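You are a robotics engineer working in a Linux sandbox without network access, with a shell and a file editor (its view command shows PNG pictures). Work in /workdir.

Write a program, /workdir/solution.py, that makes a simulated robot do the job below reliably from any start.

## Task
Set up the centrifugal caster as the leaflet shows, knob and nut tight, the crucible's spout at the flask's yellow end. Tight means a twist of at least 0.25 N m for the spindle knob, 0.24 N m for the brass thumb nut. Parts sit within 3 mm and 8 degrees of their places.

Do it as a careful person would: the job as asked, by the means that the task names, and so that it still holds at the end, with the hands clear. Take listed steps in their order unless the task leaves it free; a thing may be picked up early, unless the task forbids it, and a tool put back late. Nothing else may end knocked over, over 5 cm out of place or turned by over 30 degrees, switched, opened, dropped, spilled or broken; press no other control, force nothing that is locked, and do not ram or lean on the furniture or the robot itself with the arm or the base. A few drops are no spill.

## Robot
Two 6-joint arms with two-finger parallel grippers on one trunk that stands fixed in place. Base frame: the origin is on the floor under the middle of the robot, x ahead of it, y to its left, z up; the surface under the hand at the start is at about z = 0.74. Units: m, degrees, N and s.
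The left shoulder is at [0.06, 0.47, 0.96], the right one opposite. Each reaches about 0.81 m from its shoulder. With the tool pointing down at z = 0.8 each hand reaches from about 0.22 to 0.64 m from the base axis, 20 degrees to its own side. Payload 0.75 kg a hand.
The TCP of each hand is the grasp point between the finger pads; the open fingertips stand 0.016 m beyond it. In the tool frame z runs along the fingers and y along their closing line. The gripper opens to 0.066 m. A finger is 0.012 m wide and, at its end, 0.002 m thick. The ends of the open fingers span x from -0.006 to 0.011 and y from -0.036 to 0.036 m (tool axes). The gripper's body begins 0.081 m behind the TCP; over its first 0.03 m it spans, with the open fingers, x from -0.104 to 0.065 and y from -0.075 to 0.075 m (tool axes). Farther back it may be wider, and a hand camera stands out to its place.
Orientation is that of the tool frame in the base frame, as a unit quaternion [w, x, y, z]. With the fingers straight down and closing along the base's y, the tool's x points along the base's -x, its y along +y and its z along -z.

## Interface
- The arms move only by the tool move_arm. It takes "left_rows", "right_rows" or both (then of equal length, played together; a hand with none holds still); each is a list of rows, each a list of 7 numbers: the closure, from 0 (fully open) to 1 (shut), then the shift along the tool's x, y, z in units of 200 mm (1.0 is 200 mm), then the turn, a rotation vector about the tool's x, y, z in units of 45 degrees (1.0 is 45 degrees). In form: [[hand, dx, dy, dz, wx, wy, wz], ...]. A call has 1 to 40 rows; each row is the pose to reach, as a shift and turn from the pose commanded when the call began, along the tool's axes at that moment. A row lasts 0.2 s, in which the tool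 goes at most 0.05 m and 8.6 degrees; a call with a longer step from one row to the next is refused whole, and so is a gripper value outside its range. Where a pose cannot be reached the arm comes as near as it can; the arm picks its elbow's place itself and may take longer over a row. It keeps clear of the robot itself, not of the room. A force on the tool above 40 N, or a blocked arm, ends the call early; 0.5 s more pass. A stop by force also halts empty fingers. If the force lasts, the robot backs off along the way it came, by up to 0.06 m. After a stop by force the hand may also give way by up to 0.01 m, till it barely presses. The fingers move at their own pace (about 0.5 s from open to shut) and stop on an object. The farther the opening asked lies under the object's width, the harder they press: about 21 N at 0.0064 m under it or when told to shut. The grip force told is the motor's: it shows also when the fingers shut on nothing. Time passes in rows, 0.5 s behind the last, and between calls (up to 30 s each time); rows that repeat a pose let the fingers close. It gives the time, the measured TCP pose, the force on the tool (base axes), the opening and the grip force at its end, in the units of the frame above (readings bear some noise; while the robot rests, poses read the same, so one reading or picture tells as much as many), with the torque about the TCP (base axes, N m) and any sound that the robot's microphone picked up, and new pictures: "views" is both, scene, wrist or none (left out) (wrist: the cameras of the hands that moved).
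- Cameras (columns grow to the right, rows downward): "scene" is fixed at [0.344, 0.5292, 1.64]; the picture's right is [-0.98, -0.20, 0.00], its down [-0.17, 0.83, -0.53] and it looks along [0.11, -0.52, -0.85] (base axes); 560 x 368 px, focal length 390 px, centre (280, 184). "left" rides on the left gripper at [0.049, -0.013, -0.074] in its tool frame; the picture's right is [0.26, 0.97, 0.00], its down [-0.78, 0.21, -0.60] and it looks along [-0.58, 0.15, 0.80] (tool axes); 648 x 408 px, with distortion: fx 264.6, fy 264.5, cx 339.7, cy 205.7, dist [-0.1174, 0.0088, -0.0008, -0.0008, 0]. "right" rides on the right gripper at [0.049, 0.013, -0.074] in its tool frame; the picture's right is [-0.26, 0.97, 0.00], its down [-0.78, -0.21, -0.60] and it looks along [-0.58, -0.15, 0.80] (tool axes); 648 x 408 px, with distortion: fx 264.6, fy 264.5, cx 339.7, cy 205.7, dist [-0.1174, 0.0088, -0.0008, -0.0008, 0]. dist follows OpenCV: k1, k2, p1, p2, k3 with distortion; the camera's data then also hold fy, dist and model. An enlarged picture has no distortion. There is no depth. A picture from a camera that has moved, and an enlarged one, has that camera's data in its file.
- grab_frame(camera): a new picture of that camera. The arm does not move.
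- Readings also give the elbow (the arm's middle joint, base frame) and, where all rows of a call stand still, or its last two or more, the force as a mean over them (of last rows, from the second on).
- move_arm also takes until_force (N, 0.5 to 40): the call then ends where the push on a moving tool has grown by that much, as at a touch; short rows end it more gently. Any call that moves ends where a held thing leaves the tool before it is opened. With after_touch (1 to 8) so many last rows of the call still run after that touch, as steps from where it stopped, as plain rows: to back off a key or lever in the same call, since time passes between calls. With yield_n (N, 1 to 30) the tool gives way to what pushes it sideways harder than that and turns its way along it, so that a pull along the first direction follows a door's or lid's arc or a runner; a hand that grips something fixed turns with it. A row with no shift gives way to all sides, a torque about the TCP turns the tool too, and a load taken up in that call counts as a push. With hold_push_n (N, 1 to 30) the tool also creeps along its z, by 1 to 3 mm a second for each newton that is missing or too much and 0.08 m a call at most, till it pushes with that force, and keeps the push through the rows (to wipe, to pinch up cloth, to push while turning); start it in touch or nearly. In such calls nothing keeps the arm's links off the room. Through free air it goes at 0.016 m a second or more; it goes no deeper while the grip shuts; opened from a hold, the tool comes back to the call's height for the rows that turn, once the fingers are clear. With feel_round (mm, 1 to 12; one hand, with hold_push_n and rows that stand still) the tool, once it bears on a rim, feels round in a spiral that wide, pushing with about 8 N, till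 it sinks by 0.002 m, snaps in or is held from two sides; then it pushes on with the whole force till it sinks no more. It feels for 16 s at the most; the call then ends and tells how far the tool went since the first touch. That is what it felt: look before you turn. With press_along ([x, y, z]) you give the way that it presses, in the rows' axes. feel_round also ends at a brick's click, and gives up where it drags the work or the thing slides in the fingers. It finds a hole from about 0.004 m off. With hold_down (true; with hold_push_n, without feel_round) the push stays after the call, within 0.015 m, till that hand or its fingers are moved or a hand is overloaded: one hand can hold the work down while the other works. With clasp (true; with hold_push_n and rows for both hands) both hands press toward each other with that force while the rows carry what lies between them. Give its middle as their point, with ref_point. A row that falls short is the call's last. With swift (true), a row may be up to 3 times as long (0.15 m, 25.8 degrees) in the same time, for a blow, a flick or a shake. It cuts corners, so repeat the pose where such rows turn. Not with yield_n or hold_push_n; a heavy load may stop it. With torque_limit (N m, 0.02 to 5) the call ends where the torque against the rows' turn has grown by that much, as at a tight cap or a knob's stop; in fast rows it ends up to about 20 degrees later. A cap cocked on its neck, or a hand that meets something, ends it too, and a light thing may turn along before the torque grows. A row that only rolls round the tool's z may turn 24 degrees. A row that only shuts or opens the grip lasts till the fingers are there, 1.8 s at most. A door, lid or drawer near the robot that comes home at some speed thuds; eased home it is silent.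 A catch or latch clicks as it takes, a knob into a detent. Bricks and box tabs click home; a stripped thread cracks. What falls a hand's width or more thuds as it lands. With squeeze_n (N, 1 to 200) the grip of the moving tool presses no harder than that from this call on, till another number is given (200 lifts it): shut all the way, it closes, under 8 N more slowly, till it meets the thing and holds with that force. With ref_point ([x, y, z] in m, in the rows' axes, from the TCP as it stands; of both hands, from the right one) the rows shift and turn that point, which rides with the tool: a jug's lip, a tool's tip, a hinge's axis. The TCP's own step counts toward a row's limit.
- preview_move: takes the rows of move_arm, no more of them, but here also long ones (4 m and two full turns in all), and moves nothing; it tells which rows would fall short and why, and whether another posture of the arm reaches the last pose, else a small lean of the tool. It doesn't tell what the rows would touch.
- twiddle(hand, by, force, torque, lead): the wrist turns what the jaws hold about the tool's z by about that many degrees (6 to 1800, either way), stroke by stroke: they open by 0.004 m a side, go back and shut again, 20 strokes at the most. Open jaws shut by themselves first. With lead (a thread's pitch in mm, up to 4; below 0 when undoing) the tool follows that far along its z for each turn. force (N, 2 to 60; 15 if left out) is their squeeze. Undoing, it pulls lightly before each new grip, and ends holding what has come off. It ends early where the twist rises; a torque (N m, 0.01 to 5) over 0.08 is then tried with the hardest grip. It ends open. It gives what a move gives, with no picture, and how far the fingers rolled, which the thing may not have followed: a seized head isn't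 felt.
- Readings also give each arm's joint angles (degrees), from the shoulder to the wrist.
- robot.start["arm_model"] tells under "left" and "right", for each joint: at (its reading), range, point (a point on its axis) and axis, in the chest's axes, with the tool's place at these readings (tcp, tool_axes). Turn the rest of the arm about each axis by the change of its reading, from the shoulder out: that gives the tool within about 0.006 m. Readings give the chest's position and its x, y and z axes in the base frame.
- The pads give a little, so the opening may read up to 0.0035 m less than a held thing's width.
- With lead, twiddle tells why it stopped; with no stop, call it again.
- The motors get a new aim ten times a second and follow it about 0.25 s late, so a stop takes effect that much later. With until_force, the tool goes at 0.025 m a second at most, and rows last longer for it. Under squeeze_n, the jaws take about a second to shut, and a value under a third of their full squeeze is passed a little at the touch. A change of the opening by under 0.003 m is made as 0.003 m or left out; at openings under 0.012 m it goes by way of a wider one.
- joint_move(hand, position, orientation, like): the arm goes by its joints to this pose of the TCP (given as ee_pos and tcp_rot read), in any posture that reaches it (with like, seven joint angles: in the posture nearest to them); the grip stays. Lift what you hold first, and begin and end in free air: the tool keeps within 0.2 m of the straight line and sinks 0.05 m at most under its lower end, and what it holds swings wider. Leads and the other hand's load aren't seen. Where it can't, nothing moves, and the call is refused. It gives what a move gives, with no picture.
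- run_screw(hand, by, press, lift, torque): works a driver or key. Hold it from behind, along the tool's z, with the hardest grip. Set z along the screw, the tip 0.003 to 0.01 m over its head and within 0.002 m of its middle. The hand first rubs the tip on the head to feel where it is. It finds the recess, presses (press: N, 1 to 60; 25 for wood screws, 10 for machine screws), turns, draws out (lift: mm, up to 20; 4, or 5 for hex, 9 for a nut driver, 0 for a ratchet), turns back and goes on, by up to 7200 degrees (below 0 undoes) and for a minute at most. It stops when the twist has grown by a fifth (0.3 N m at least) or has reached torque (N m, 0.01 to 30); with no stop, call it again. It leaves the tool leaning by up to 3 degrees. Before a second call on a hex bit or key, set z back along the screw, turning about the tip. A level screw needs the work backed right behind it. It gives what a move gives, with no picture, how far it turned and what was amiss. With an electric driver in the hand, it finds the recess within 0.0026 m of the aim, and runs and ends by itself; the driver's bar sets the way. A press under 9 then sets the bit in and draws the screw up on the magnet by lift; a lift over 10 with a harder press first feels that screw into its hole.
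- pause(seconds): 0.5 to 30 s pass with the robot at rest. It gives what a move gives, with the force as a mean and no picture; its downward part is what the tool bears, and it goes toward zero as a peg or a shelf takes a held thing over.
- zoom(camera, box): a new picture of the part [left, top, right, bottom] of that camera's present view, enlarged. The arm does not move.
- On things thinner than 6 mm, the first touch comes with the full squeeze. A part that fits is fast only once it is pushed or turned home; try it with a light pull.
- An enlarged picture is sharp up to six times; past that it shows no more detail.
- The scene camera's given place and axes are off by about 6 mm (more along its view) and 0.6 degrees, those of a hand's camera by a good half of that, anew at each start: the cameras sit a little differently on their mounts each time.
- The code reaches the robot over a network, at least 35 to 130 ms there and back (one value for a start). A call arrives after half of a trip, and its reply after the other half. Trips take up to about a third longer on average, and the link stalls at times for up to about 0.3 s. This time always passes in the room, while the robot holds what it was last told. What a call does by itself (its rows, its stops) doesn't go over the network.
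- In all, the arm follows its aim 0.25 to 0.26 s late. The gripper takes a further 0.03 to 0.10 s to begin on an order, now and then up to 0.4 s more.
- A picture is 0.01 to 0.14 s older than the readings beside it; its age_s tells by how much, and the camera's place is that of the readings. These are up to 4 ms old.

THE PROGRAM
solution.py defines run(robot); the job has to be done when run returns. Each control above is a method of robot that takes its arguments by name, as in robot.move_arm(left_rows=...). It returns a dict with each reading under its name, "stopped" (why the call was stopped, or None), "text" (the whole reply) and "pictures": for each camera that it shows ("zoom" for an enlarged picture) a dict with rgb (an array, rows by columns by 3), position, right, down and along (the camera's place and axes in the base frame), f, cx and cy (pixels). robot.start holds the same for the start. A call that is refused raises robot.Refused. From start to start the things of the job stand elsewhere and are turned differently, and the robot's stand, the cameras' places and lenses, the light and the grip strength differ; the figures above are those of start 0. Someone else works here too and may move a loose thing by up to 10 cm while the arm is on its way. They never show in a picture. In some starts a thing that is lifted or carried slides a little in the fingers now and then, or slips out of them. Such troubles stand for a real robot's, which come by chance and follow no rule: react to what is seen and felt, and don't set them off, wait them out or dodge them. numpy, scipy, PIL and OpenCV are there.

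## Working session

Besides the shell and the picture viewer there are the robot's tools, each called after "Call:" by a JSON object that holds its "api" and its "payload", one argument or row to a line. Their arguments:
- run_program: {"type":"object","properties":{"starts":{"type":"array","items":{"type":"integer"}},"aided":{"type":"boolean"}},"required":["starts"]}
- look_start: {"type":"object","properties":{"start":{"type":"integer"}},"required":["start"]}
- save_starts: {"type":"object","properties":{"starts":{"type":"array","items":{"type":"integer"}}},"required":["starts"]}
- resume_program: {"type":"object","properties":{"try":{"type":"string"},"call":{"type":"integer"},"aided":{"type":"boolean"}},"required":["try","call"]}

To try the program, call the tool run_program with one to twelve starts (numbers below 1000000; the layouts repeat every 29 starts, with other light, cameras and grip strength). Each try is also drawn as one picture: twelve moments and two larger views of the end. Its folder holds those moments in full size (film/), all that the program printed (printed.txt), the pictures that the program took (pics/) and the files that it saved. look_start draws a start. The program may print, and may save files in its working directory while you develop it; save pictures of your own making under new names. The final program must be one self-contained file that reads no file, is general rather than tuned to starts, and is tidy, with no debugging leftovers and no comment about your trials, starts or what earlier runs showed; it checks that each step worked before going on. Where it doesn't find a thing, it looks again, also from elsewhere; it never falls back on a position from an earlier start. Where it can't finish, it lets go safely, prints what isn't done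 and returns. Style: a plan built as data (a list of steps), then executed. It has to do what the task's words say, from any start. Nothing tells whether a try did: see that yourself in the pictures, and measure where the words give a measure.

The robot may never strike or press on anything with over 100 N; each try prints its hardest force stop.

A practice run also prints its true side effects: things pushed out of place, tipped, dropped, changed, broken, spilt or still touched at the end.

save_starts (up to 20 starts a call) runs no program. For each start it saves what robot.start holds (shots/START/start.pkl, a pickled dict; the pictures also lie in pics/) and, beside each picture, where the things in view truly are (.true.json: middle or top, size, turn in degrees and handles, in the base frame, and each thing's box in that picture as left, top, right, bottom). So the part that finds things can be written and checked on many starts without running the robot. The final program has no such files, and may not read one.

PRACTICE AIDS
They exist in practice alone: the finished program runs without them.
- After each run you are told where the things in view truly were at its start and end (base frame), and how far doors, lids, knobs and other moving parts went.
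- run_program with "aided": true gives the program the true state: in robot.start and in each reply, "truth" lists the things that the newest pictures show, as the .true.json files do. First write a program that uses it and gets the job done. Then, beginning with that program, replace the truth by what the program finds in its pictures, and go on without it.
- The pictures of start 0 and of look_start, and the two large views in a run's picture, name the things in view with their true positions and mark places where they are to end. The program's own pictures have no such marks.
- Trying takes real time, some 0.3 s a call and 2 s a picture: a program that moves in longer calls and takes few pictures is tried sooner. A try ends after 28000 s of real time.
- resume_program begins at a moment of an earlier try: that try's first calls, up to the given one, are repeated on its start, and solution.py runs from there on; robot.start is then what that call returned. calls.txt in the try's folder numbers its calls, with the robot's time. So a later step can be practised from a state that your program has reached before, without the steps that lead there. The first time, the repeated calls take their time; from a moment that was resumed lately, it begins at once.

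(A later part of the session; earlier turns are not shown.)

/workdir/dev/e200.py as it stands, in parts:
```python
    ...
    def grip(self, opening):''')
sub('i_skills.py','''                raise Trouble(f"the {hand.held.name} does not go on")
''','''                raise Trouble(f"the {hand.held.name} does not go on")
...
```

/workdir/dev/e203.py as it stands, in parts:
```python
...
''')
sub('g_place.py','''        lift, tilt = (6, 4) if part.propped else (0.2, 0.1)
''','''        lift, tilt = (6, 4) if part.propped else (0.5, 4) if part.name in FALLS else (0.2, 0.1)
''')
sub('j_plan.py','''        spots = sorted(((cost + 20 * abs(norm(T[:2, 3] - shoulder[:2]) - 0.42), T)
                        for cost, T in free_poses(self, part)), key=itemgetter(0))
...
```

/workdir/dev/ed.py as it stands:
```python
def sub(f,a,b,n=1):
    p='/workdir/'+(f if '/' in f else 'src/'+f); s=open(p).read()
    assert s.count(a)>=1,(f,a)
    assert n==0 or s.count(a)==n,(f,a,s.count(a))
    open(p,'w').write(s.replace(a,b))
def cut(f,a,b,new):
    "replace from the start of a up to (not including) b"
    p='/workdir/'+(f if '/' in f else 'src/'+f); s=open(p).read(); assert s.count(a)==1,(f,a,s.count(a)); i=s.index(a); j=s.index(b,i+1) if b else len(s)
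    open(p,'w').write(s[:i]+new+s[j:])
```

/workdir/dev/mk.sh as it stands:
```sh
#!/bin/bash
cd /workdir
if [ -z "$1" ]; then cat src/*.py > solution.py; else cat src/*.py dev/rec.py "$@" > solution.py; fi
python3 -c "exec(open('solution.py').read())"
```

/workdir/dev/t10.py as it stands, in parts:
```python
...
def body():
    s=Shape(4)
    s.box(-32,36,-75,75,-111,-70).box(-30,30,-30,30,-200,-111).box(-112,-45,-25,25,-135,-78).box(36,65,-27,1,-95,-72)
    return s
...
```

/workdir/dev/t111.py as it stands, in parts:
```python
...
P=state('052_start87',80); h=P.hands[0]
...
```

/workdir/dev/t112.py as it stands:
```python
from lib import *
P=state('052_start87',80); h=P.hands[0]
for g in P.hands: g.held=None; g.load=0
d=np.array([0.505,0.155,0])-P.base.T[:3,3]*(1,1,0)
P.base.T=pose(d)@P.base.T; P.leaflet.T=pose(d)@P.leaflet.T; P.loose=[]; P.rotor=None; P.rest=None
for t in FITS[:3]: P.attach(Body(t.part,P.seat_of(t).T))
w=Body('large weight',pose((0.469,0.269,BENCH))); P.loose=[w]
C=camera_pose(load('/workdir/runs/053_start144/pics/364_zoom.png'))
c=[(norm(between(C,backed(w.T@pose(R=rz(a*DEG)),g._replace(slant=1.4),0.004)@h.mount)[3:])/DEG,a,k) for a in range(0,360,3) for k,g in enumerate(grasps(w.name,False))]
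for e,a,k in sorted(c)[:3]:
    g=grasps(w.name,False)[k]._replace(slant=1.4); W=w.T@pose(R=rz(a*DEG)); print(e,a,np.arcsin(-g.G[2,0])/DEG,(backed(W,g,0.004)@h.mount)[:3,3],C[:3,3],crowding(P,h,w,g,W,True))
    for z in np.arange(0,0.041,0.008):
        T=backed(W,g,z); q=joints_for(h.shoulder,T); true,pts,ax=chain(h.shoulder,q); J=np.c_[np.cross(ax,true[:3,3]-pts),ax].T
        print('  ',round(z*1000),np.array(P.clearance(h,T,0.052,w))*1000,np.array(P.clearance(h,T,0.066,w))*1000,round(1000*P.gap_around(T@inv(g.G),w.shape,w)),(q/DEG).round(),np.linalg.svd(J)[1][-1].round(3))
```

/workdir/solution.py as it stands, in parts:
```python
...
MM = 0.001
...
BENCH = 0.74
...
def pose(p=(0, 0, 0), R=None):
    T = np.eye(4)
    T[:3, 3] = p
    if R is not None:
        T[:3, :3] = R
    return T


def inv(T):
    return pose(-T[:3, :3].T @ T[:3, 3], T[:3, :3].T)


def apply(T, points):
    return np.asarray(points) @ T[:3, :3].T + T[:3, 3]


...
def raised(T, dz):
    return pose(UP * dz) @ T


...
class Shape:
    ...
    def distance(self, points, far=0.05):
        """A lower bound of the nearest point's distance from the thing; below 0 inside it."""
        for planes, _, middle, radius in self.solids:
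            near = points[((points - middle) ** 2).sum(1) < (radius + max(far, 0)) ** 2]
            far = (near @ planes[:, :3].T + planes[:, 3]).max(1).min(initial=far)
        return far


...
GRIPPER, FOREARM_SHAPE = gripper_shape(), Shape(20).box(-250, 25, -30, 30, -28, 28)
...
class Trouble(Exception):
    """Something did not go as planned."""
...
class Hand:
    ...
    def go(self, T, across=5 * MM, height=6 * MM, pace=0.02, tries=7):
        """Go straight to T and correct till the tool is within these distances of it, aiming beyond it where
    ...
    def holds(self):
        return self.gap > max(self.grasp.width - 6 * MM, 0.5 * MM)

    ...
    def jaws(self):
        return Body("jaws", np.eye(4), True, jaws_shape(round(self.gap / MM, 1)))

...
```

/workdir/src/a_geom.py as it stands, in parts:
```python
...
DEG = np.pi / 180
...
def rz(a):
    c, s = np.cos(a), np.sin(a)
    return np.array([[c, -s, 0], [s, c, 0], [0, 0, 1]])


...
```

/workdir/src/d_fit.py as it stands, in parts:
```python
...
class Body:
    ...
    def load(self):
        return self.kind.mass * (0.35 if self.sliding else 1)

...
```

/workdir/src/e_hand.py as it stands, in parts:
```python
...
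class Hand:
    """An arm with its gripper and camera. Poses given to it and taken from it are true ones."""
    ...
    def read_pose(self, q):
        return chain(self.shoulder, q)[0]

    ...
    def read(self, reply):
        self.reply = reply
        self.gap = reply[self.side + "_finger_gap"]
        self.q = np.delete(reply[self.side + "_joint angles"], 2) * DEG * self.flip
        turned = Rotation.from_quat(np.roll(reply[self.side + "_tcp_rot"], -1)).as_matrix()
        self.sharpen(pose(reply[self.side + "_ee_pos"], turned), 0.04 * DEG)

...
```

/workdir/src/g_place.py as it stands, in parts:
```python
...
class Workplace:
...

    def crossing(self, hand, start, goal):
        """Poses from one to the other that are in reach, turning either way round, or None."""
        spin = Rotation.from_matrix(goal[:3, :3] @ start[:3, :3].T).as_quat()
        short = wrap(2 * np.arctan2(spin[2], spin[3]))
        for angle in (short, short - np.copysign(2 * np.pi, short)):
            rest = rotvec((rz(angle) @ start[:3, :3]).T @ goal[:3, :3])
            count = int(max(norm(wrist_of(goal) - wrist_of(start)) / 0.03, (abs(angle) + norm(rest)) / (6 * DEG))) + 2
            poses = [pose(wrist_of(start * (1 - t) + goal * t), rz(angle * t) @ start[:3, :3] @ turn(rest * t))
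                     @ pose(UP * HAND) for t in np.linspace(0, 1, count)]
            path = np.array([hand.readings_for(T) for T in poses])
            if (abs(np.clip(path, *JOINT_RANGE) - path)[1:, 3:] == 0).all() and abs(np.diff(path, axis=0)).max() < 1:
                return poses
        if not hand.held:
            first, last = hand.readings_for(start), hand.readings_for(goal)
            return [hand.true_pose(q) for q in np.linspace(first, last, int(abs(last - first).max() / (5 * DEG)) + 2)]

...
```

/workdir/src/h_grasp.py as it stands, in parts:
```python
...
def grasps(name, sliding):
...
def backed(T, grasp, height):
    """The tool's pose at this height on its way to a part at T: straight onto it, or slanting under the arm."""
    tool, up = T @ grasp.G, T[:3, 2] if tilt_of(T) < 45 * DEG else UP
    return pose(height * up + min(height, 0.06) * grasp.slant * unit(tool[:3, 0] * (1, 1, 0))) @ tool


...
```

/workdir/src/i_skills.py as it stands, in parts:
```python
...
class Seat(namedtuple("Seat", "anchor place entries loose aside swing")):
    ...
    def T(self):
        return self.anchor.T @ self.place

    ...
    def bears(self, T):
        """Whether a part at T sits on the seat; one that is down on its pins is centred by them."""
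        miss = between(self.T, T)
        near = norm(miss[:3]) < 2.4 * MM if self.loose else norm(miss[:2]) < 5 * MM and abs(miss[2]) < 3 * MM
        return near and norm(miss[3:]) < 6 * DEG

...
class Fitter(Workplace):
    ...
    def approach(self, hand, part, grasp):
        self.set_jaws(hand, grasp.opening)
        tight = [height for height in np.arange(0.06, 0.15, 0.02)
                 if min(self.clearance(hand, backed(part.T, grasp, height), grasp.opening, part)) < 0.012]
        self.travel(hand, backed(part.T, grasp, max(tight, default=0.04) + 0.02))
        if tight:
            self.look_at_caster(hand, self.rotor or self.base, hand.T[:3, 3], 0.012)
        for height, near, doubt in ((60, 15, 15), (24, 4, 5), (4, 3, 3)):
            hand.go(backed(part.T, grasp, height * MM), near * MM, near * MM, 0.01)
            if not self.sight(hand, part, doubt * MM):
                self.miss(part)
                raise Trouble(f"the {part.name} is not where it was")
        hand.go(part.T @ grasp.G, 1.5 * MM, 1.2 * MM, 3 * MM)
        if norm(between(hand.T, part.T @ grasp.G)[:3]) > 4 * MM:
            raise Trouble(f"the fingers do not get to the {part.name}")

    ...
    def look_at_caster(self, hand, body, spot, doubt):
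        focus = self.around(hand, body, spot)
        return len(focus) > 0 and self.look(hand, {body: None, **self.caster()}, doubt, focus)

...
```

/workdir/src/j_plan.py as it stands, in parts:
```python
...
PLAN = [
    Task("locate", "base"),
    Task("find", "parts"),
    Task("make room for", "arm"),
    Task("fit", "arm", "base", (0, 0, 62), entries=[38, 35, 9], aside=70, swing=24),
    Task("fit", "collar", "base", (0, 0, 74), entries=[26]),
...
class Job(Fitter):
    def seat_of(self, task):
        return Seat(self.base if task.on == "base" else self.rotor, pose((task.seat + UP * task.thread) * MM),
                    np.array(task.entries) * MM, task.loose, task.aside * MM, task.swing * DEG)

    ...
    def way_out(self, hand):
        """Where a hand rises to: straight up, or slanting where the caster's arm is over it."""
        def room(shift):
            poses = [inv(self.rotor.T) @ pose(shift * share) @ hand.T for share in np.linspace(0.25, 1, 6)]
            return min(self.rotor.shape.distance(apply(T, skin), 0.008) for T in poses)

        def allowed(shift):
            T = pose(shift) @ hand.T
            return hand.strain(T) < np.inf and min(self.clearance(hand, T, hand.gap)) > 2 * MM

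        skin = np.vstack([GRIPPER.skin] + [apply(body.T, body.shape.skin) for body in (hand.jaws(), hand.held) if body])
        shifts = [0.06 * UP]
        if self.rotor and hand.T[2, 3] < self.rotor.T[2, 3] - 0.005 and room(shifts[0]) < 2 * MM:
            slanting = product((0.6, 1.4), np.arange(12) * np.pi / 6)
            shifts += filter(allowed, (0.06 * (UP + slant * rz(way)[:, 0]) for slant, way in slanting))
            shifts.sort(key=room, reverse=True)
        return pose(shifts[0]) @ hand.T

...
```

```bash
cd /workdir/dev; cat > /tmp/e4.py <<'EOF'
from ed import *
sub('g_place.py',"""    def crossing(self, hand, start, goal):
""",'''    def room_by_arm(self, hand, T):
        """The room between the caster's arm and the hand at T, with what it holds."""
        skin = np.vstack([GRIPPER.skin] + [apply(body.T, body.shape.skin) for body in (hand.jaws(), hand.held) if body])
        return self.rotor.shape.distance(apply(inv(self.rotor.T) @ T, skin), 0.008)

    def crossing(self, hand, start, goal):
''')
sub('j_plan.py',"""            poses = [inv(self.rotor.T) @ pose(shift * share) @ hand.T for share in np.linspace(0.25, 1, 6)]
            return min(self.rotor.shape.distance(apply(T, skin), 0.008) for T in poses)
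""","""            return min(self.room_by_arm(hand, pose(shift * share) @ hand.T) for share in np.linspace(0.25, 1, 6))
""")
sub('j_plan.py',"""        skin = np.vstack([GRIPPER.skin] + [apply(body.T, body.shape.skin) for body in (hand.jaws(), hand.held) if body])
""","")
sub('i_skills.py',"""        if tight:
""","""        if tight or grasp.slant:
""")
sub('i_skills.py',"""                raise Trouble(f"the {part.name} is not where it was")
        hand.go(part.T @ grasp.G""","""                raise Trouble(f"the {part.name} is not where it was")
            if self.rotor and part.T[2, 3] < BENCH + 0.03 and self.room_by_arm(hand, part.T @ grasp.G) < -MM:
                raise Trouble(f"the caster's arm is in the way to the {part.name}")
        hand.go(part.T @ grasp.G""")
EOF
PYTHONPATH=. python3 /tmp/e4.py; sed -n 162,178p ../src/i_skills.py; cat >> t111.py <<'EOF'
h.held=None; print('room',P.room_by_arm(h,T0), P.way_out(h)[:3,3]-T0[:3,3])
T0=raised(T0,0.1); print(P.way_out(h)[:3,3]-T0[:3,3]); r=P.rotor; P.rotor=None; print(P.way_out(h)[:3,3]-T0[:3,3]); P.rotor=r
s=P.seat_of(PLAN[-1]); print(s.bears(s.T),s.bears(s.T@pose((0.002,0,0.002))),P.seat_of(PLAN[-3]).bears(P.seat_of(PLAN[-3]).T@pose((0.004,0,0.002))))
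EOF
timeout 60 python3 t111.py | tail -11; cd ..; cp -r src bak/src_15; dev/mk.sh; cp solution.py bak/solution_15.py; awk 'length>120' solution.py; diff bak/solution_14.py solution.py
```

```text
    def caster(self):
        return {self.base: slack(), self.rotor: PLAY} if self.rotor else {self.base: slack()}

    def around(self, hand, body, spot):
        """Points of a body near a spot, and as far from it as it takes to see some past what is held."""
        skin = apply(body.T, body.shape.skin)
        shown = apply(body.T, outline(hand.view, hand.T, body, self.screens(hand))[0])
        return np.vstack([skin[norm(skin - spot) < 0.07], shown[norm(shown - spot).argsort()[:90]]])

    def look_at_caster(self, hand, body, spot, doubt):
        focus = self.around(hand, body, spot)
        return len(focus) > 0 and self.look(hand, {body: None, **self.caster()}, doubt, focus)

    def look_at_seat(self, hand, seat, doubt):
        return self.look_at_caster(hand, seat.anchor, seat.T[:3, 3], doubt)

<class 'property'> None
0.06237220764160156 [-0.042   0.0727  0.06  ]
[ 4.0643 20.    ] 13
[11.6351 20.    ] 20
[20. 20.] 15
[20. 20.] 20
[20. 20.] 20
room 0.004683809044239873 [0.    0.084 0.06 ]
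[0.   0.   0.06]
[0.   0.   0.06]
True False True
1167a1168,1172
>     def room_by_arm(self, hand, T):
>         """The room between the caster's arm and the hand at T, with what it holds."""
>         skin = np.vstack([GRIPPER.skin] + [apply(body.T, body.shape.skin) for body in (hand.jaws(), hand.held) if body])
>         return self.rotor.shape.distance(apply(inv(self.rotor.T) @ T, skin), 0.008)
> 
1555a1561,1562
>         if lifting and place.rotor:
>             fingers = min(fingers, place.gap_around(tool, jaws_shape(round(grasp.width / MM)), part))
1726c1733,1734
<         return norm(miss[:2]) < (2.5 if self.loose else 5) * MM and abs(miss[2]) < 3 * MM and norm(miss[3:]) < 6 * DEG
---
>         near = norm(miss[:3]) < 2.4 * MM if self.loose else norm(miss[:2]) < 5 * MM and abs(miss[2]) < 3 * MM
>         return near and norm(miss[3:]) < 6 * DEG
1747c1755
<         if tight:
---
>         if tight or grasp.slant:
1753a1762,1763
>             if self.rotor and part.T[2, 3] < BENCH + 0.03 and self.room_by_arm(hand, part.T @ grasp.G) < -MM:
>                 raise Trouble(f"the caster's arm is in the way to the {part.name}")
2289a2300,2315
>     def way_out(self, hand):
>         """Where a hand rises to: straight up, or slanting where the caster's arm is over it."""
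>         def room(shift):
>             return min(self.room_by_arm(hand, pose(shift * share) @ hand.T) for share in np.linspace(0.25, 1, 6))
> 
>         def allowed(shift):
>             T = pose(shift) @ hand.T
>             return hand.strain(T) < np.inf and min(self.clearance(hand, T, hand.gap)) > 2 * MM
> 
>         shifts = [0.06 * UP]
>         if self.rotor and hand.T[2, 3] < self.rotor.T[2, 3] - 0.005 and room(shifts[0]) < 2 * MM:
>             slanting = product((0.6, 1.4), np.arange(12) * np.pi / 6)
>             shifts += filter(allowed, (0.06 * (UP + slant * rz(way)[:, 0]) for slant, way in slanting))
>             shifts.sort(key=room, reverse=True)
>         return pose(shifts[0]) @ hand.T
> 
2299c2325
<                 hand.rise(0.06, 0.01)
---
>                 hand.follow(hand.line(hand.eased(self.way_out(hand)), 0.01), free=False)
```

```bash
cd /workdir/dev; grep -n "def picture" -A18 ../src/e_hand.py; cat > t114.py <<'EOF'
exec(open('t112.py').read().split('C=camera')[0])
pic=load('/workdir/runs/053_start144/pics/360_zoom.png'); boxes=[]
class Rb:
    def zoom(s,**k): boxes.append(k['box']); d=dict(pic); C=h.read_pose(h.q)@h.told_mount; d.update(position=C[:3,3],right=C[:3,0],down=C[:3,1],along=C[:3,2]); return {'pictures':{'zoom':d}}
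h.robot=Rb(); Hand.gap=property(lambda s:0.066)
for a in range(0,360,60):
  for k in (-1,-6,-12):
   for sl in (0.6,1.4):
    g=grasps(w.name,False)[k]._replace(slant=sl); T0=backed(w.T@pose(R=rz(a*DEG)),g,0.06); Hand.T=property(lambda s:T0)
    print(a,k,sl,P.look_at_caster(h,P.rotor,T0[:3,3],0.012),boxes and np.round(boxes.pop()),end=' | ')
EOF
timeout 60 python3 t114.py
```

```text
359:    def picture(self, points=None, margin=0.0):
360-        """A picture of the whole view, or enlarged so that it holds these points of the tool frame."""
361-        if points is None:
362-            data = self.robot.grab_frame(camera=self.side)["pictures"][self.side]
363-        else:
364-            X = apply(inv(self.mount), points)
365-            X = np.concatenate([X + (a, b, 0) for a in (-margin, margin) for b in (-margin, margin)])
366-            flat = np.clip(X[:, :2] / np.maximum(X[:, 2:], 0.01), (-1.5, -1), (1.5, 1))
367-            r2, (k1, k2) = (flat ** 2).sum(1, keepdims=True), self.lens["dist"][:2]
368-            uv = flat * (1 + k1 * r2 + k2 * r2 ** 2) * self.lens["f"] + (self.lens["cx"], self.lens["cy"])
369-            whole = np.array(self.lens["rgb"].shape[1::-1])
370-            size = whole * np.clip((np.ptp(uv, axis=0) / whole).max(), 1 / 6, 0.9)
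371-            corner = np.clip((uv.min(0) + uv.max(0) - size) / 2, 0, whole - size)
372-            box = np.r_[corner, corner + size].astype(int).tolist()
373-            data = self.robot.zoom(camera=self.side, box=box)["pictures"]["zoom"]
374-        self.read_camera(camera_pose(data))
375-        return Picture(data, self.mount)
376-
377-
0 -1 0.6 False [217 122 413 245] | 0 -1 1.4 False [215 136 384 243] | 0 -6 0.6 False [200 154 408 285] | 0 -6 1.4 False [191 178 378 296] | 0 -12 0.6 False [158 191 430 362] | 0 -12 1.4 False [161 232 379 369] | 60 -1 0.6 False [  0   0 429 270] | 60 -1 1.4 False [  9   3 351 219] | 60 -6 0.6 False [  0   0 521 328] | 60 -6 1.4 False [  0   0 428 269] | 60 -12 0.6 False [  0   0 583 367] | 60 -12 1.4 False [  0   0 538 339] | 120 -1 0.6 False [ 64  22 648 389] | 120 -1 1.4 False [ 64  24 648 391] | 120 -6 0.6 False [ 64   0 648 367] | 120 -6 1.4 False [ 64   0 648 367] | 120 -12 0.6 False [ 52   0 635 367] | 120 -12 1.4 False [ 93   0 648 348] | 180 -1 0.6 False [110  36 628 363] | 180 -1 1.4 False [181 108 511 316] | 180 -6 0.6 False [ 81  27 648 384] | 180 -6 1.4 False [159 130 527 361] | 180 -12 0.6 False [ 75  28 648 389] | 180 -12 1.4 False [131 138 559 408] | 240 -1 0.6 False [185  93 603 356] | 240 -1 1.4 False [232 137 484 296] | 240 -6 0.6 False [151  79 638 385] | 240 -6 1.4 False [205 161 501 347] | 240 -12 0.6 False [112  70 648 408] | 240 -12 1.4 False [192 182 513 384] | 300 -1 0.6 False [244 134 521 309] | 300 -1 1.4 False [258 161 478 300] | 300 -6 0.6 False [200 146 556 370] | 300 -6 1.4 False [232 196 490 358] | 300 -12 0.6 False [163 141 587 408] | 300 -12 1.4 False [215 227 501 408] | 
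```

Call:
{"api": "run_program", "payload": {
  "starts": [146,147,148,149,150,151]
}}

```text
start 146: the program ran to its end; ended at 1306 s after 827 calls; force stops 0; side effects: none; picture: runs/054_start146/film.png
truly, at the start (base frame, m): caster arm middle [0.347, -0.23, 0.773], turned -88.0 degrees; spindle collar middle [0.478, 0.042, 0.745], turned -64.0 degrees; large counterweight middle [0.596, 0.197, 0.746], turned -74.0 degrees; large counterweight middle [0.563, 0.047, 0.746], turned 76.0 degrees; small counterweight middle [0.373, 0.05, 0.746], turned -116.0 degrees; crucible carriage middle [0.463, -0.256, 0.748], turned 98.0 degrees; crucible middle [0.493, -0.365, 0.758], turned -105.0 degrees; flask cradle middle [0.645, -0.111, 0.752], turned -30.0 degrees; plaster flask middle [0.612, -0.334, 0.771], turned -83.0 degrees; spindle knob middle [0.356, 0.171, 0.75], turned 116.0 degrees; brass thumb nut middle [0.276, 0.089, 0.747], turned -81.0 degrees; flask rest middle [0.612, -0.334, 0.746], turned -83.0 degrees
truly, at the end (base frame, m): caster arm middle [0.505, -0.111, 0.835], turned -90.0 degrees; spindle collar middle [0.505, -0.095, 0.819], turned -93.0 degrees; large counterweight middle [0.506, 0.024, 0.832], turned -120.0 degrees; large counterweight middle [0.506, 0.024, 0.82], turned 60.0 degrees; small counterweight middle [0.506, 0.025, 0.844], turned -150.0 degrees; crucible carriage middle [0.504, -0.162, 0.822], turned 90.0 degrees; crucible middle [0.504, -0.17, 0.84], turned -90.0 degrees; flask cradle middle [0.503, -0.237, 0.826], turned -90.0 degrees; plaster flask middle [0.503, -0.236, 0.848], turned 180.0 degrees; spindle knob middle [0.505, -0.095, 0.834], turned 157.0 degrees; brass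 thumb nut middle [0.505, 0.025, 0.857], turned -52.0 degrees; pink wax ring middle [0.35, -0.565, 0.765], turned 0.0 degrees; pink wax ring middle [0.4, -0.565, 0.765], turned 0.0 degrees; green wax ring middle [0.35, -0.615, 0.764], turned 0.0 degrees; pink wax ring middle [0.45, -0.565, 0.765], turned 0.0 degrees; pink wax ring middle [0.35, -0.665, 0.765], turned 0.0 degrees
The caster is set up.

start 147: the program ran to its end; ended at 1232 s after 758 calls; force stops 0; side effects: none; picture: runs/054_start147/film.png
truly, at the start (base frame, m): caster arm middle [0.284, -0.031, 0.773], turned -94.0 degrees; spindle collar middle [0.316, 0.186, 0.745], turned 69.0 degrees; large counterweight middle [0.529, 0.252, 0.746], turned 173.0 degrees; large counterweight middle [0.636, 0.137, 0.746], turned 3.0 degrees; small counterweight middle [0.522, 0.16, 0.746], turned 54.0 degrees; crucible carriage middle [0.435, -0.234, 0.748], turned 167.0 degrees; crucible middle [0.465, -0.322, 0.758], turned 72.0 degrees; flask cradle middle [0.393, -0.113, 0.752], turned 89.0 degrees; plaster flask middle [0.605, -0.212, 0.771], turned -115.0 degrees; spindle knob middle [0.339, 0.29, 0.75], turned -39.0 degrees; brass thumb nut middle [0.394, 0.182, 0.747], turned 41.0 degrees; flask rest middle [0.606, -0.212, 0.746], turned -115.0 degrees; pink wax ring middle [0.35, -0.465, 0.765], turned 0.0 degrees; pink wax ring middle [0.4, -0.465, 0.765], turned 0.0 degrees; pink wax ring middle [0.45, -0.465, 0.765], turned 0.0 degrees; green wax ring middle [0.35, -0.515, 0.764], turned 0.0 degrees
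truly, at the end (base frame, m): caster arm middle [0.505, -0.011, 0.835], turned -90.0 degrees; spindle collar middle [0.506, 0.004, 0.819], turned -28.0 degrees; large counterweight middle [0.505, 0.126, 0.82], turned 156.0 degrees; large counterweight middle [0.505, 0.125, 0.832], turned 4.0 degrees; small counterweight middle [0.505, 0.125, 0.844], turned 56.0 degrees; crucible carriage middle [0.506, -0.062, 0.822], turned -90.0 degrees; crucible middle [0.506, -0.071, 0.84], turned -90.0 degrees; flask cradle middle [0.506, -0.136, 0.826], turned 92.0 degrees; plaster flask middle [0.506, -0.138, 0.848], turned -178.0 degrees; spindle knob middle [0.505, 0.005, 0.834], turned 116.0 degrees; brass thumb nut middle [0.504, 0.125, 0.857], turned 22.0 degrees; pink wax ring middle [0.35, -0.465, 0.765], turned 0.0 degrees; green wax ring middle [0.35, -0.515, 0.764], turned 0.0 degrees; pink wax ring middle [0.4, -0.465, 0.765], turned 0.0 degrees; blue wax ring middle [0.4, -0.515, 0.764], turned 0.0 degrees; pink wax ring middle [0.35, -0.565, 0.765], turned 0.0 degrees
The caster is set up.

start 148: the program ran to its end; ended at 1439 s after 865 calls; force stops 0; side effects: none; picture: runs/054_start148/film.png
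truly, at the start (base frame, m): caster arm middle [0.34, -0.01, 0.773], turned -89.0 degrees; spindle collar middle [0.346, 0.231, 0.745], turned 115.0 degrees; large counterweight middle [0.654, 0.14, 0.746], turned -96.0 degrees; large counterweight middle [0.474, 0.161, 0.746], turned 143.0 degrees; small counterweight middle [0.576, 0.281, 0.746], turned 9.0 degrees; crucible carriage middle [0.573, -0.195, 0.748], turned 32.0 degrees; crucible middle [0.365, -0.325, 0.758], turned 0.0 degrees; flask cradle middle [0.512, -0.379, 0.752], turned 63.0 degrees; plaster flask middle [0.471, -0.182, 0.771], turned -100.0 degrees; spindle knob middle [0.395, 0.298, 0.75], turned -69.0 degrees; brass thumb nut middle [0.322, 0.324, 0.747], turned 12.0 degrees; flask rest middle [0.471, -0.181, 0.746], turned -100.0 degrees; pink wax ring middle [0.4, -0.465, 0.765], turned 0.0 degrees; pink wax ring middle [0.5, -0.465, 0.765], turned 0.0 degrees; green wax ring middle [0.4, -0.515, 0.764], turned 0.0 degrees
truly, at the end (base frame, m): caster arm middle [0.555, -0.011, 0.835], turned -90.0 degrees; spindle collar middle [0.555, 0.005, 0.819], turned -122.0 degrees; large counterweight middle [0.555, 0.125, 0.82], turned -123.0 degrees; large counterweight middle [0.556, 0.125, 0.832], turned -178.0 degrees; small counterweight middle [0.555, 0.125, 0.844], turned 0.0 degrees; crucible carriage middle [0.556, -0.062, 0.822], turned -90.0 degrees; crucible middle [0.556, -0.07, 0.84], turned -90.0 degrees; flask cradle middle [0.556, -0.136, 0.826], turned -90.0 degrees; plaster flask middle [0.556, -0.134, 0.848], turned -180.0 degrees; spindle knob middle [0.555, 0.005, 0.834], turned 1.0 degrees; brass thumb nut middle [0.555, 0.125, 0.857], turned 50.0 degrees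; pink wax ring middle [0.4, -0.465, 0.765], turned 0.0 degrees; green wax ring middle [0.4, -0.515, 0.764], turned 0.0 degrees; pink wax ring middle [0.45, -0.465, 0.765], turned 0.0 degrees; pink wax ring middle [0.4, -0.565, 0.765], turned 0.0 degrees; blue wax ring middle [0.45, -0.515, 0.764], turned 0.0 degrees
The caster is set up.

start 149: the program ran to its end; ended at 1079 s after 627 calls; force stops 0; side effects: none; picture: runs/054_start149/film.png
truly, at the start (base frame, m): caster arm middle [0.244, -0.024, 0.773], turned -98.0 degrees; spindle collar middle [0.446, 0.256, 0.745], turned -66.0 degrees; large counterweight middle [0.471, 0.171, 0.746], turned -82.0 degrees; large counterweight middle [0.347, 0.107, 0.746], turned 145.0 degrees; small counterweight middle [0.37, 0.271, 0.746], turned -114.0 degrees; crucible carriage middle [0.414, -0.223, 0.748], turned 111.0 degrees; crucible middle [0.307, -0.272, 0.758], turned -110.0 degrees; flask cradle middle [0.292, -0.368, 0.752], turned -126.0 degrees; plaster flask middle [0.523, -0.23, 0.771], turned -119.0 degrees; spindle knob middle [0.487, 0.329, 0.75], turned 119.0 degrees; brass thumb nut middle [0.232, 0.291, 0.747], turned -29.0 degrees; flask rest middle [0.524, -0.229, 0.746], turned -119.0 degrees; leaflet middle [0.671, 0.051, 0.873], turned -94.0 degrees; pink wax ring middle [0.35, -0.465, 0.765], turned 0.0 degrees; pink wax ring middle [0.3, -0.465, 0.765], turned 0.0 degrees; pink wax ring middle [0.4, -0.465, 0.765], turned 0.0 degrees
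truly, at the end (base frame, m): caster arm middle [0.455, -0.011, 0.835], turned -90.0 degrees; spindle collar middle [0.454, 0.005, 0.819], turned -31.0 degrees; large counterweight middle [0.454, 0.125, 0.832], turned -90.0 degrees; large counterweight middle [0.454, 0.125, 0.82], turned 148.0 degrees; small counterweight middle [0.454, 0.125, 0.844], turned -135.0 degrees; crucible carriage middle [0.456, -0.063, 0.822], turned 90.0 degrees; crucible middle [0.456, -0.071, 0.84], turned -89.0 degrees; flask cradle middle [0.457, -0.137, 0.826], turned -89.0 degrees; plaster flask middle [0.457, -0.136, 0.848], turned -179.0 degrees; spindle knob middle [0.455, 0.005, 0.834], turned -87.0 degrees; brass thumb nut middle [0.454, 0.125, 0.857], turned 45.0 degrees; pink wax ring middle [0.3, -0.465, 0.765], turned 0.0 degrees; pink wax ring middle [0.35, -0.465, 0.765], turned 0.0 degrees; green wax ring middle [0.3, -0.515, 0.764], turned 0.0 degrees; blue wax ring middle [0.35, -0.515, 0.764], turned 0.0 degrees; pink wax ring middle [0.4, -0.465, 0.765], turned 0.0 degrees
The caster is set up.

start 150: the program ran to its end; ended at 1226 s after 719 calls; force stops 0; side effects: none; picture: runs/054_start150/film.png
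truly, at the start (base frame, m): caster arm middle [0.251, 0.035, 0.773], turned -90.0 degrees; spindle collar middle [0.306, 0.031, 0.745], turned 171.0 degrees; large counterweight middle [0.575, 0.109, 0.746], turned -151.0 degrees; large counterweight middle [0.368, 0.175, 0.746], turned -145.0 degrees; small counterweight middle [0.335, 0.255, 0.746], turned 27.0 degrees; crucible carriage middle [0.312, -0.291, 0.748], turned 105.0 degrees; crucible middle [0.343, -0.185, 0.758], turned -149.0 degrees; flask cradle middle [0.579, -0.086, 0.752], turned -56.0 degrees; plaster flask middle [0.48, -0.307, 0.771], turned -52.0 degrees; spindle knob middle [0.466, 0.292, 0.75], turned -169.0 degrees; brass thumb nut middle [0.253, 0.283, 0.747], turned 53.0 degrees; flask rest middle [0.479, -0.307, 0.746], turned -52.0 degrees; pink wax ring middle [0.35, -0.465, 0.765], turned 0.0 degrees; pink wax ring middle [0.3, -0.465, 0.765], turned 0.0 degrees; pink wax ring middle [0.4, -0.465, 0.765], turned 0.0 degrees
truly, at the end (base frame, m): caster arm middle [0.455, -0.011, 0.835], turned -90.0 degrees; spindle collar middle [0.455, 0.006, 0.819], turned 135.0 degrees; large counterweight middle [0.456, 0.125, 0.832], turned -150.0 degrees; large counterweight middle [0.456, 0.124, 0.82], turned -127.0 degrees; small counterweight middle [0.456, 0.125, 0.844], turned 16.0 degrees; crucible carriage middle [0.455, -0.064, 0.822], turned 90.0 degrees; crucible middle [0.455, -0.071, 0.84], turned -90.0 degrees; flask cradle middle [0.456, -0.137, 0.826], turned 90.0 degrees; plaster flask middle [0.456, -0.137, 0.848], turned -180.0 degrees; spindle knob middle [0.455, 0.005, 0.834], turned 8.0 degrees; brass thumb nut middle [0.456, 0.125, 0.857], turned -64.0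 degrees; pink wax ring middle [0.3, -0.465, 0.765], turned 0.0 degrees; pink wax ring middle [0.35, -0.465, 0.765], turned 0.0 degrees; green wax ring middle [0.3, -0.515, 0.764], turned 0.0 degrees; blue wax ring middle [0.35, -0.515, 0.764], turned 0.0 degrees; pink wax ring middle [0.4, -0.465, 0.765], turned 0.0 degrees
The caster is set up.

start 151: the program ran to its end; ended at 1099 s after 652 calls; force stops 0; side effects: none; picture: runs/054_start151/film.png
truly, at the start (base frame, m): caster arm middle [0.586, 0.163, 0.773], turned 105.0 degrees; spindle collar middle [0.383, 0.288, 0.745], turned -11.0 degrees; large counterweight middle [0.274, 0.334, 0.746], turned 65.0 degrees; large counterweight middle [0.532, 0.386, 0.746], turned 99.0 degrees; small counterweight middle [0.334, 0.108, 0.746], turned 14.0 degrees; crucible carriage middle [0.368, -0.093, 0.748], turned 131.0 degrees; crucible middle [0.35, -0.248, 0.758], turned 176.0 degrees; flask cradle middle [0.564, -0.137, 0.752], turned -9.0 degrees; plaster flask middle [0.457, -0.203, 0.771], turned -116.0 degrees; spindle knob middle [0.413, 0.375, 0.75], turned -168.0 degrees; brass thumb nut middle [0.444, 0.302, 0.747], turned 14.0 degrees; flask rest middle [0.457, -0.202, 0.746], turned -116.0 degrees; pink wax ring middle [0.35, -0.415, 0.765], turned 0.0 degrees; pink wax ring middle [0.3, -0.415, 0.765], turned 0.0 degrees; pink wax ring middle [0.4, -0.415, 0.765], turned 0.0 degrees; green wax ring middle [0.45, -0.415, 0.764], turned 0.0 degrees
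truly, at the end (base frame, m): caster arm middle [0.455, 0.039, 0.835], turned -90.0 degrees; spindle collar middle [0.455, 0.054, 0.819], turned 39.0 degrees; large counterweight middle [0.456, 0.175, 0.832], turned 73.0 degrees; large counterweight middle [0.456, 0.175, 0.82], turned 70.0 degrees; small counterweight middle [0.456, 0.174, 0.844], turned 42.0 degrees; crucible carriage middle [0.456, -0.014, 0.822], turned 90.0 degrees; crucible middle [0.456, -0.022, 0.84], turned -90.0 degrees; flask cradle middle [0.454, -0.087, 0.826], turned 90.0 degrees; plaster flask middle [0.454, -0.087, 0.848], turned -180.0 degrees; spindle knob middle [0.455, 0.055, 0.834], turned 64.0 degrees; brass thumb nut middle [0.456, 0.175, 0.857], turned -32.0 degrees; pink wax ring middle [0.3, -0.415, 0.765], turned 0.0 degrees; green wax ring middle [0.3, -0.465, 0.764], turned 0.0 degrees; pink wax ring middle [0.35, -0.415, 0.765], turned 0.0 degrees; blue wax ring middle [0.35, -0.465, 0.764], turned 0.0 degrees; pink wax ring middle [0.3, -0.515, 0.765], turned 0.0 degrees
The caster is set up.
```

```bash
cd /workdir; cmp solution.py runs/054_start151/solution.py && echo same; python3 -c "
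import cv2,numpy as np
ims=[cv2.imread(f'runs/054_start{n}/film.png')[400:600,960:1280] for n in range(146,152)]
ims=[cv2.resize(i,None,fx=1.5,fy=1.5,interpolation=cv2.INTER_CUBIC) for i in ims]
cv2.imwrite('/tmp/end.png',np.vstack([np.hstack(ims[:3]),np.hstack(ims[3:])]))"
```

```text
same
```

View /tmp/end.png

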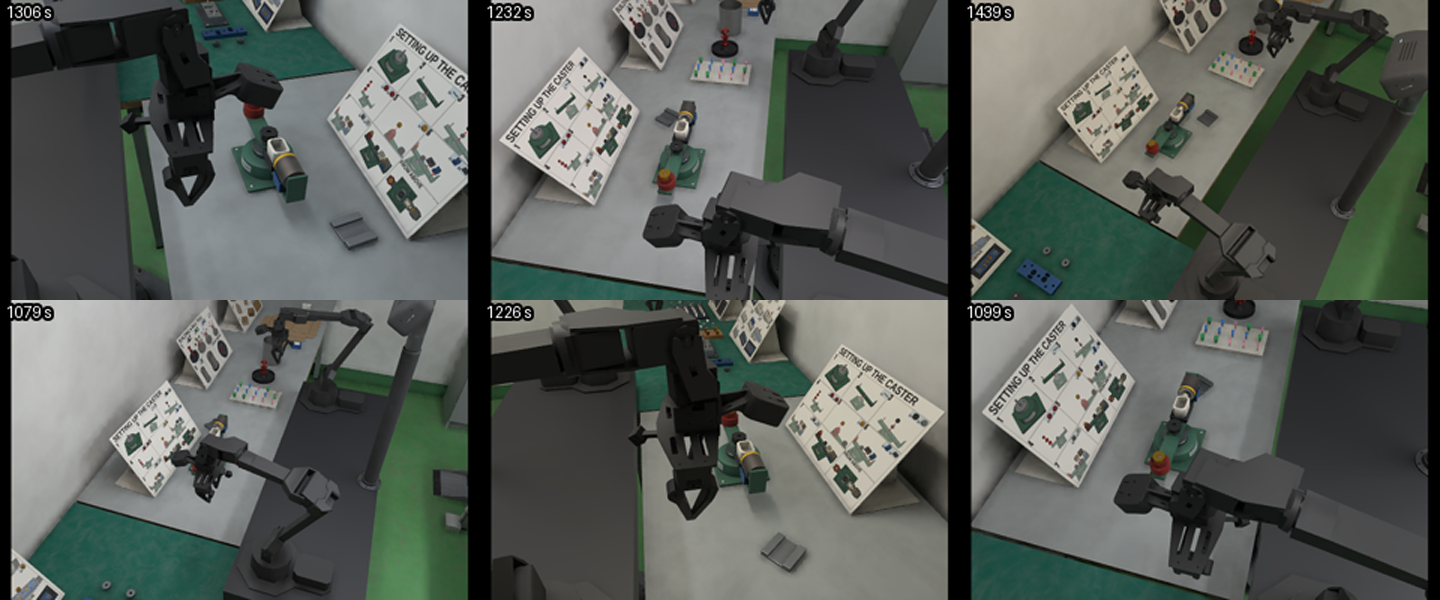

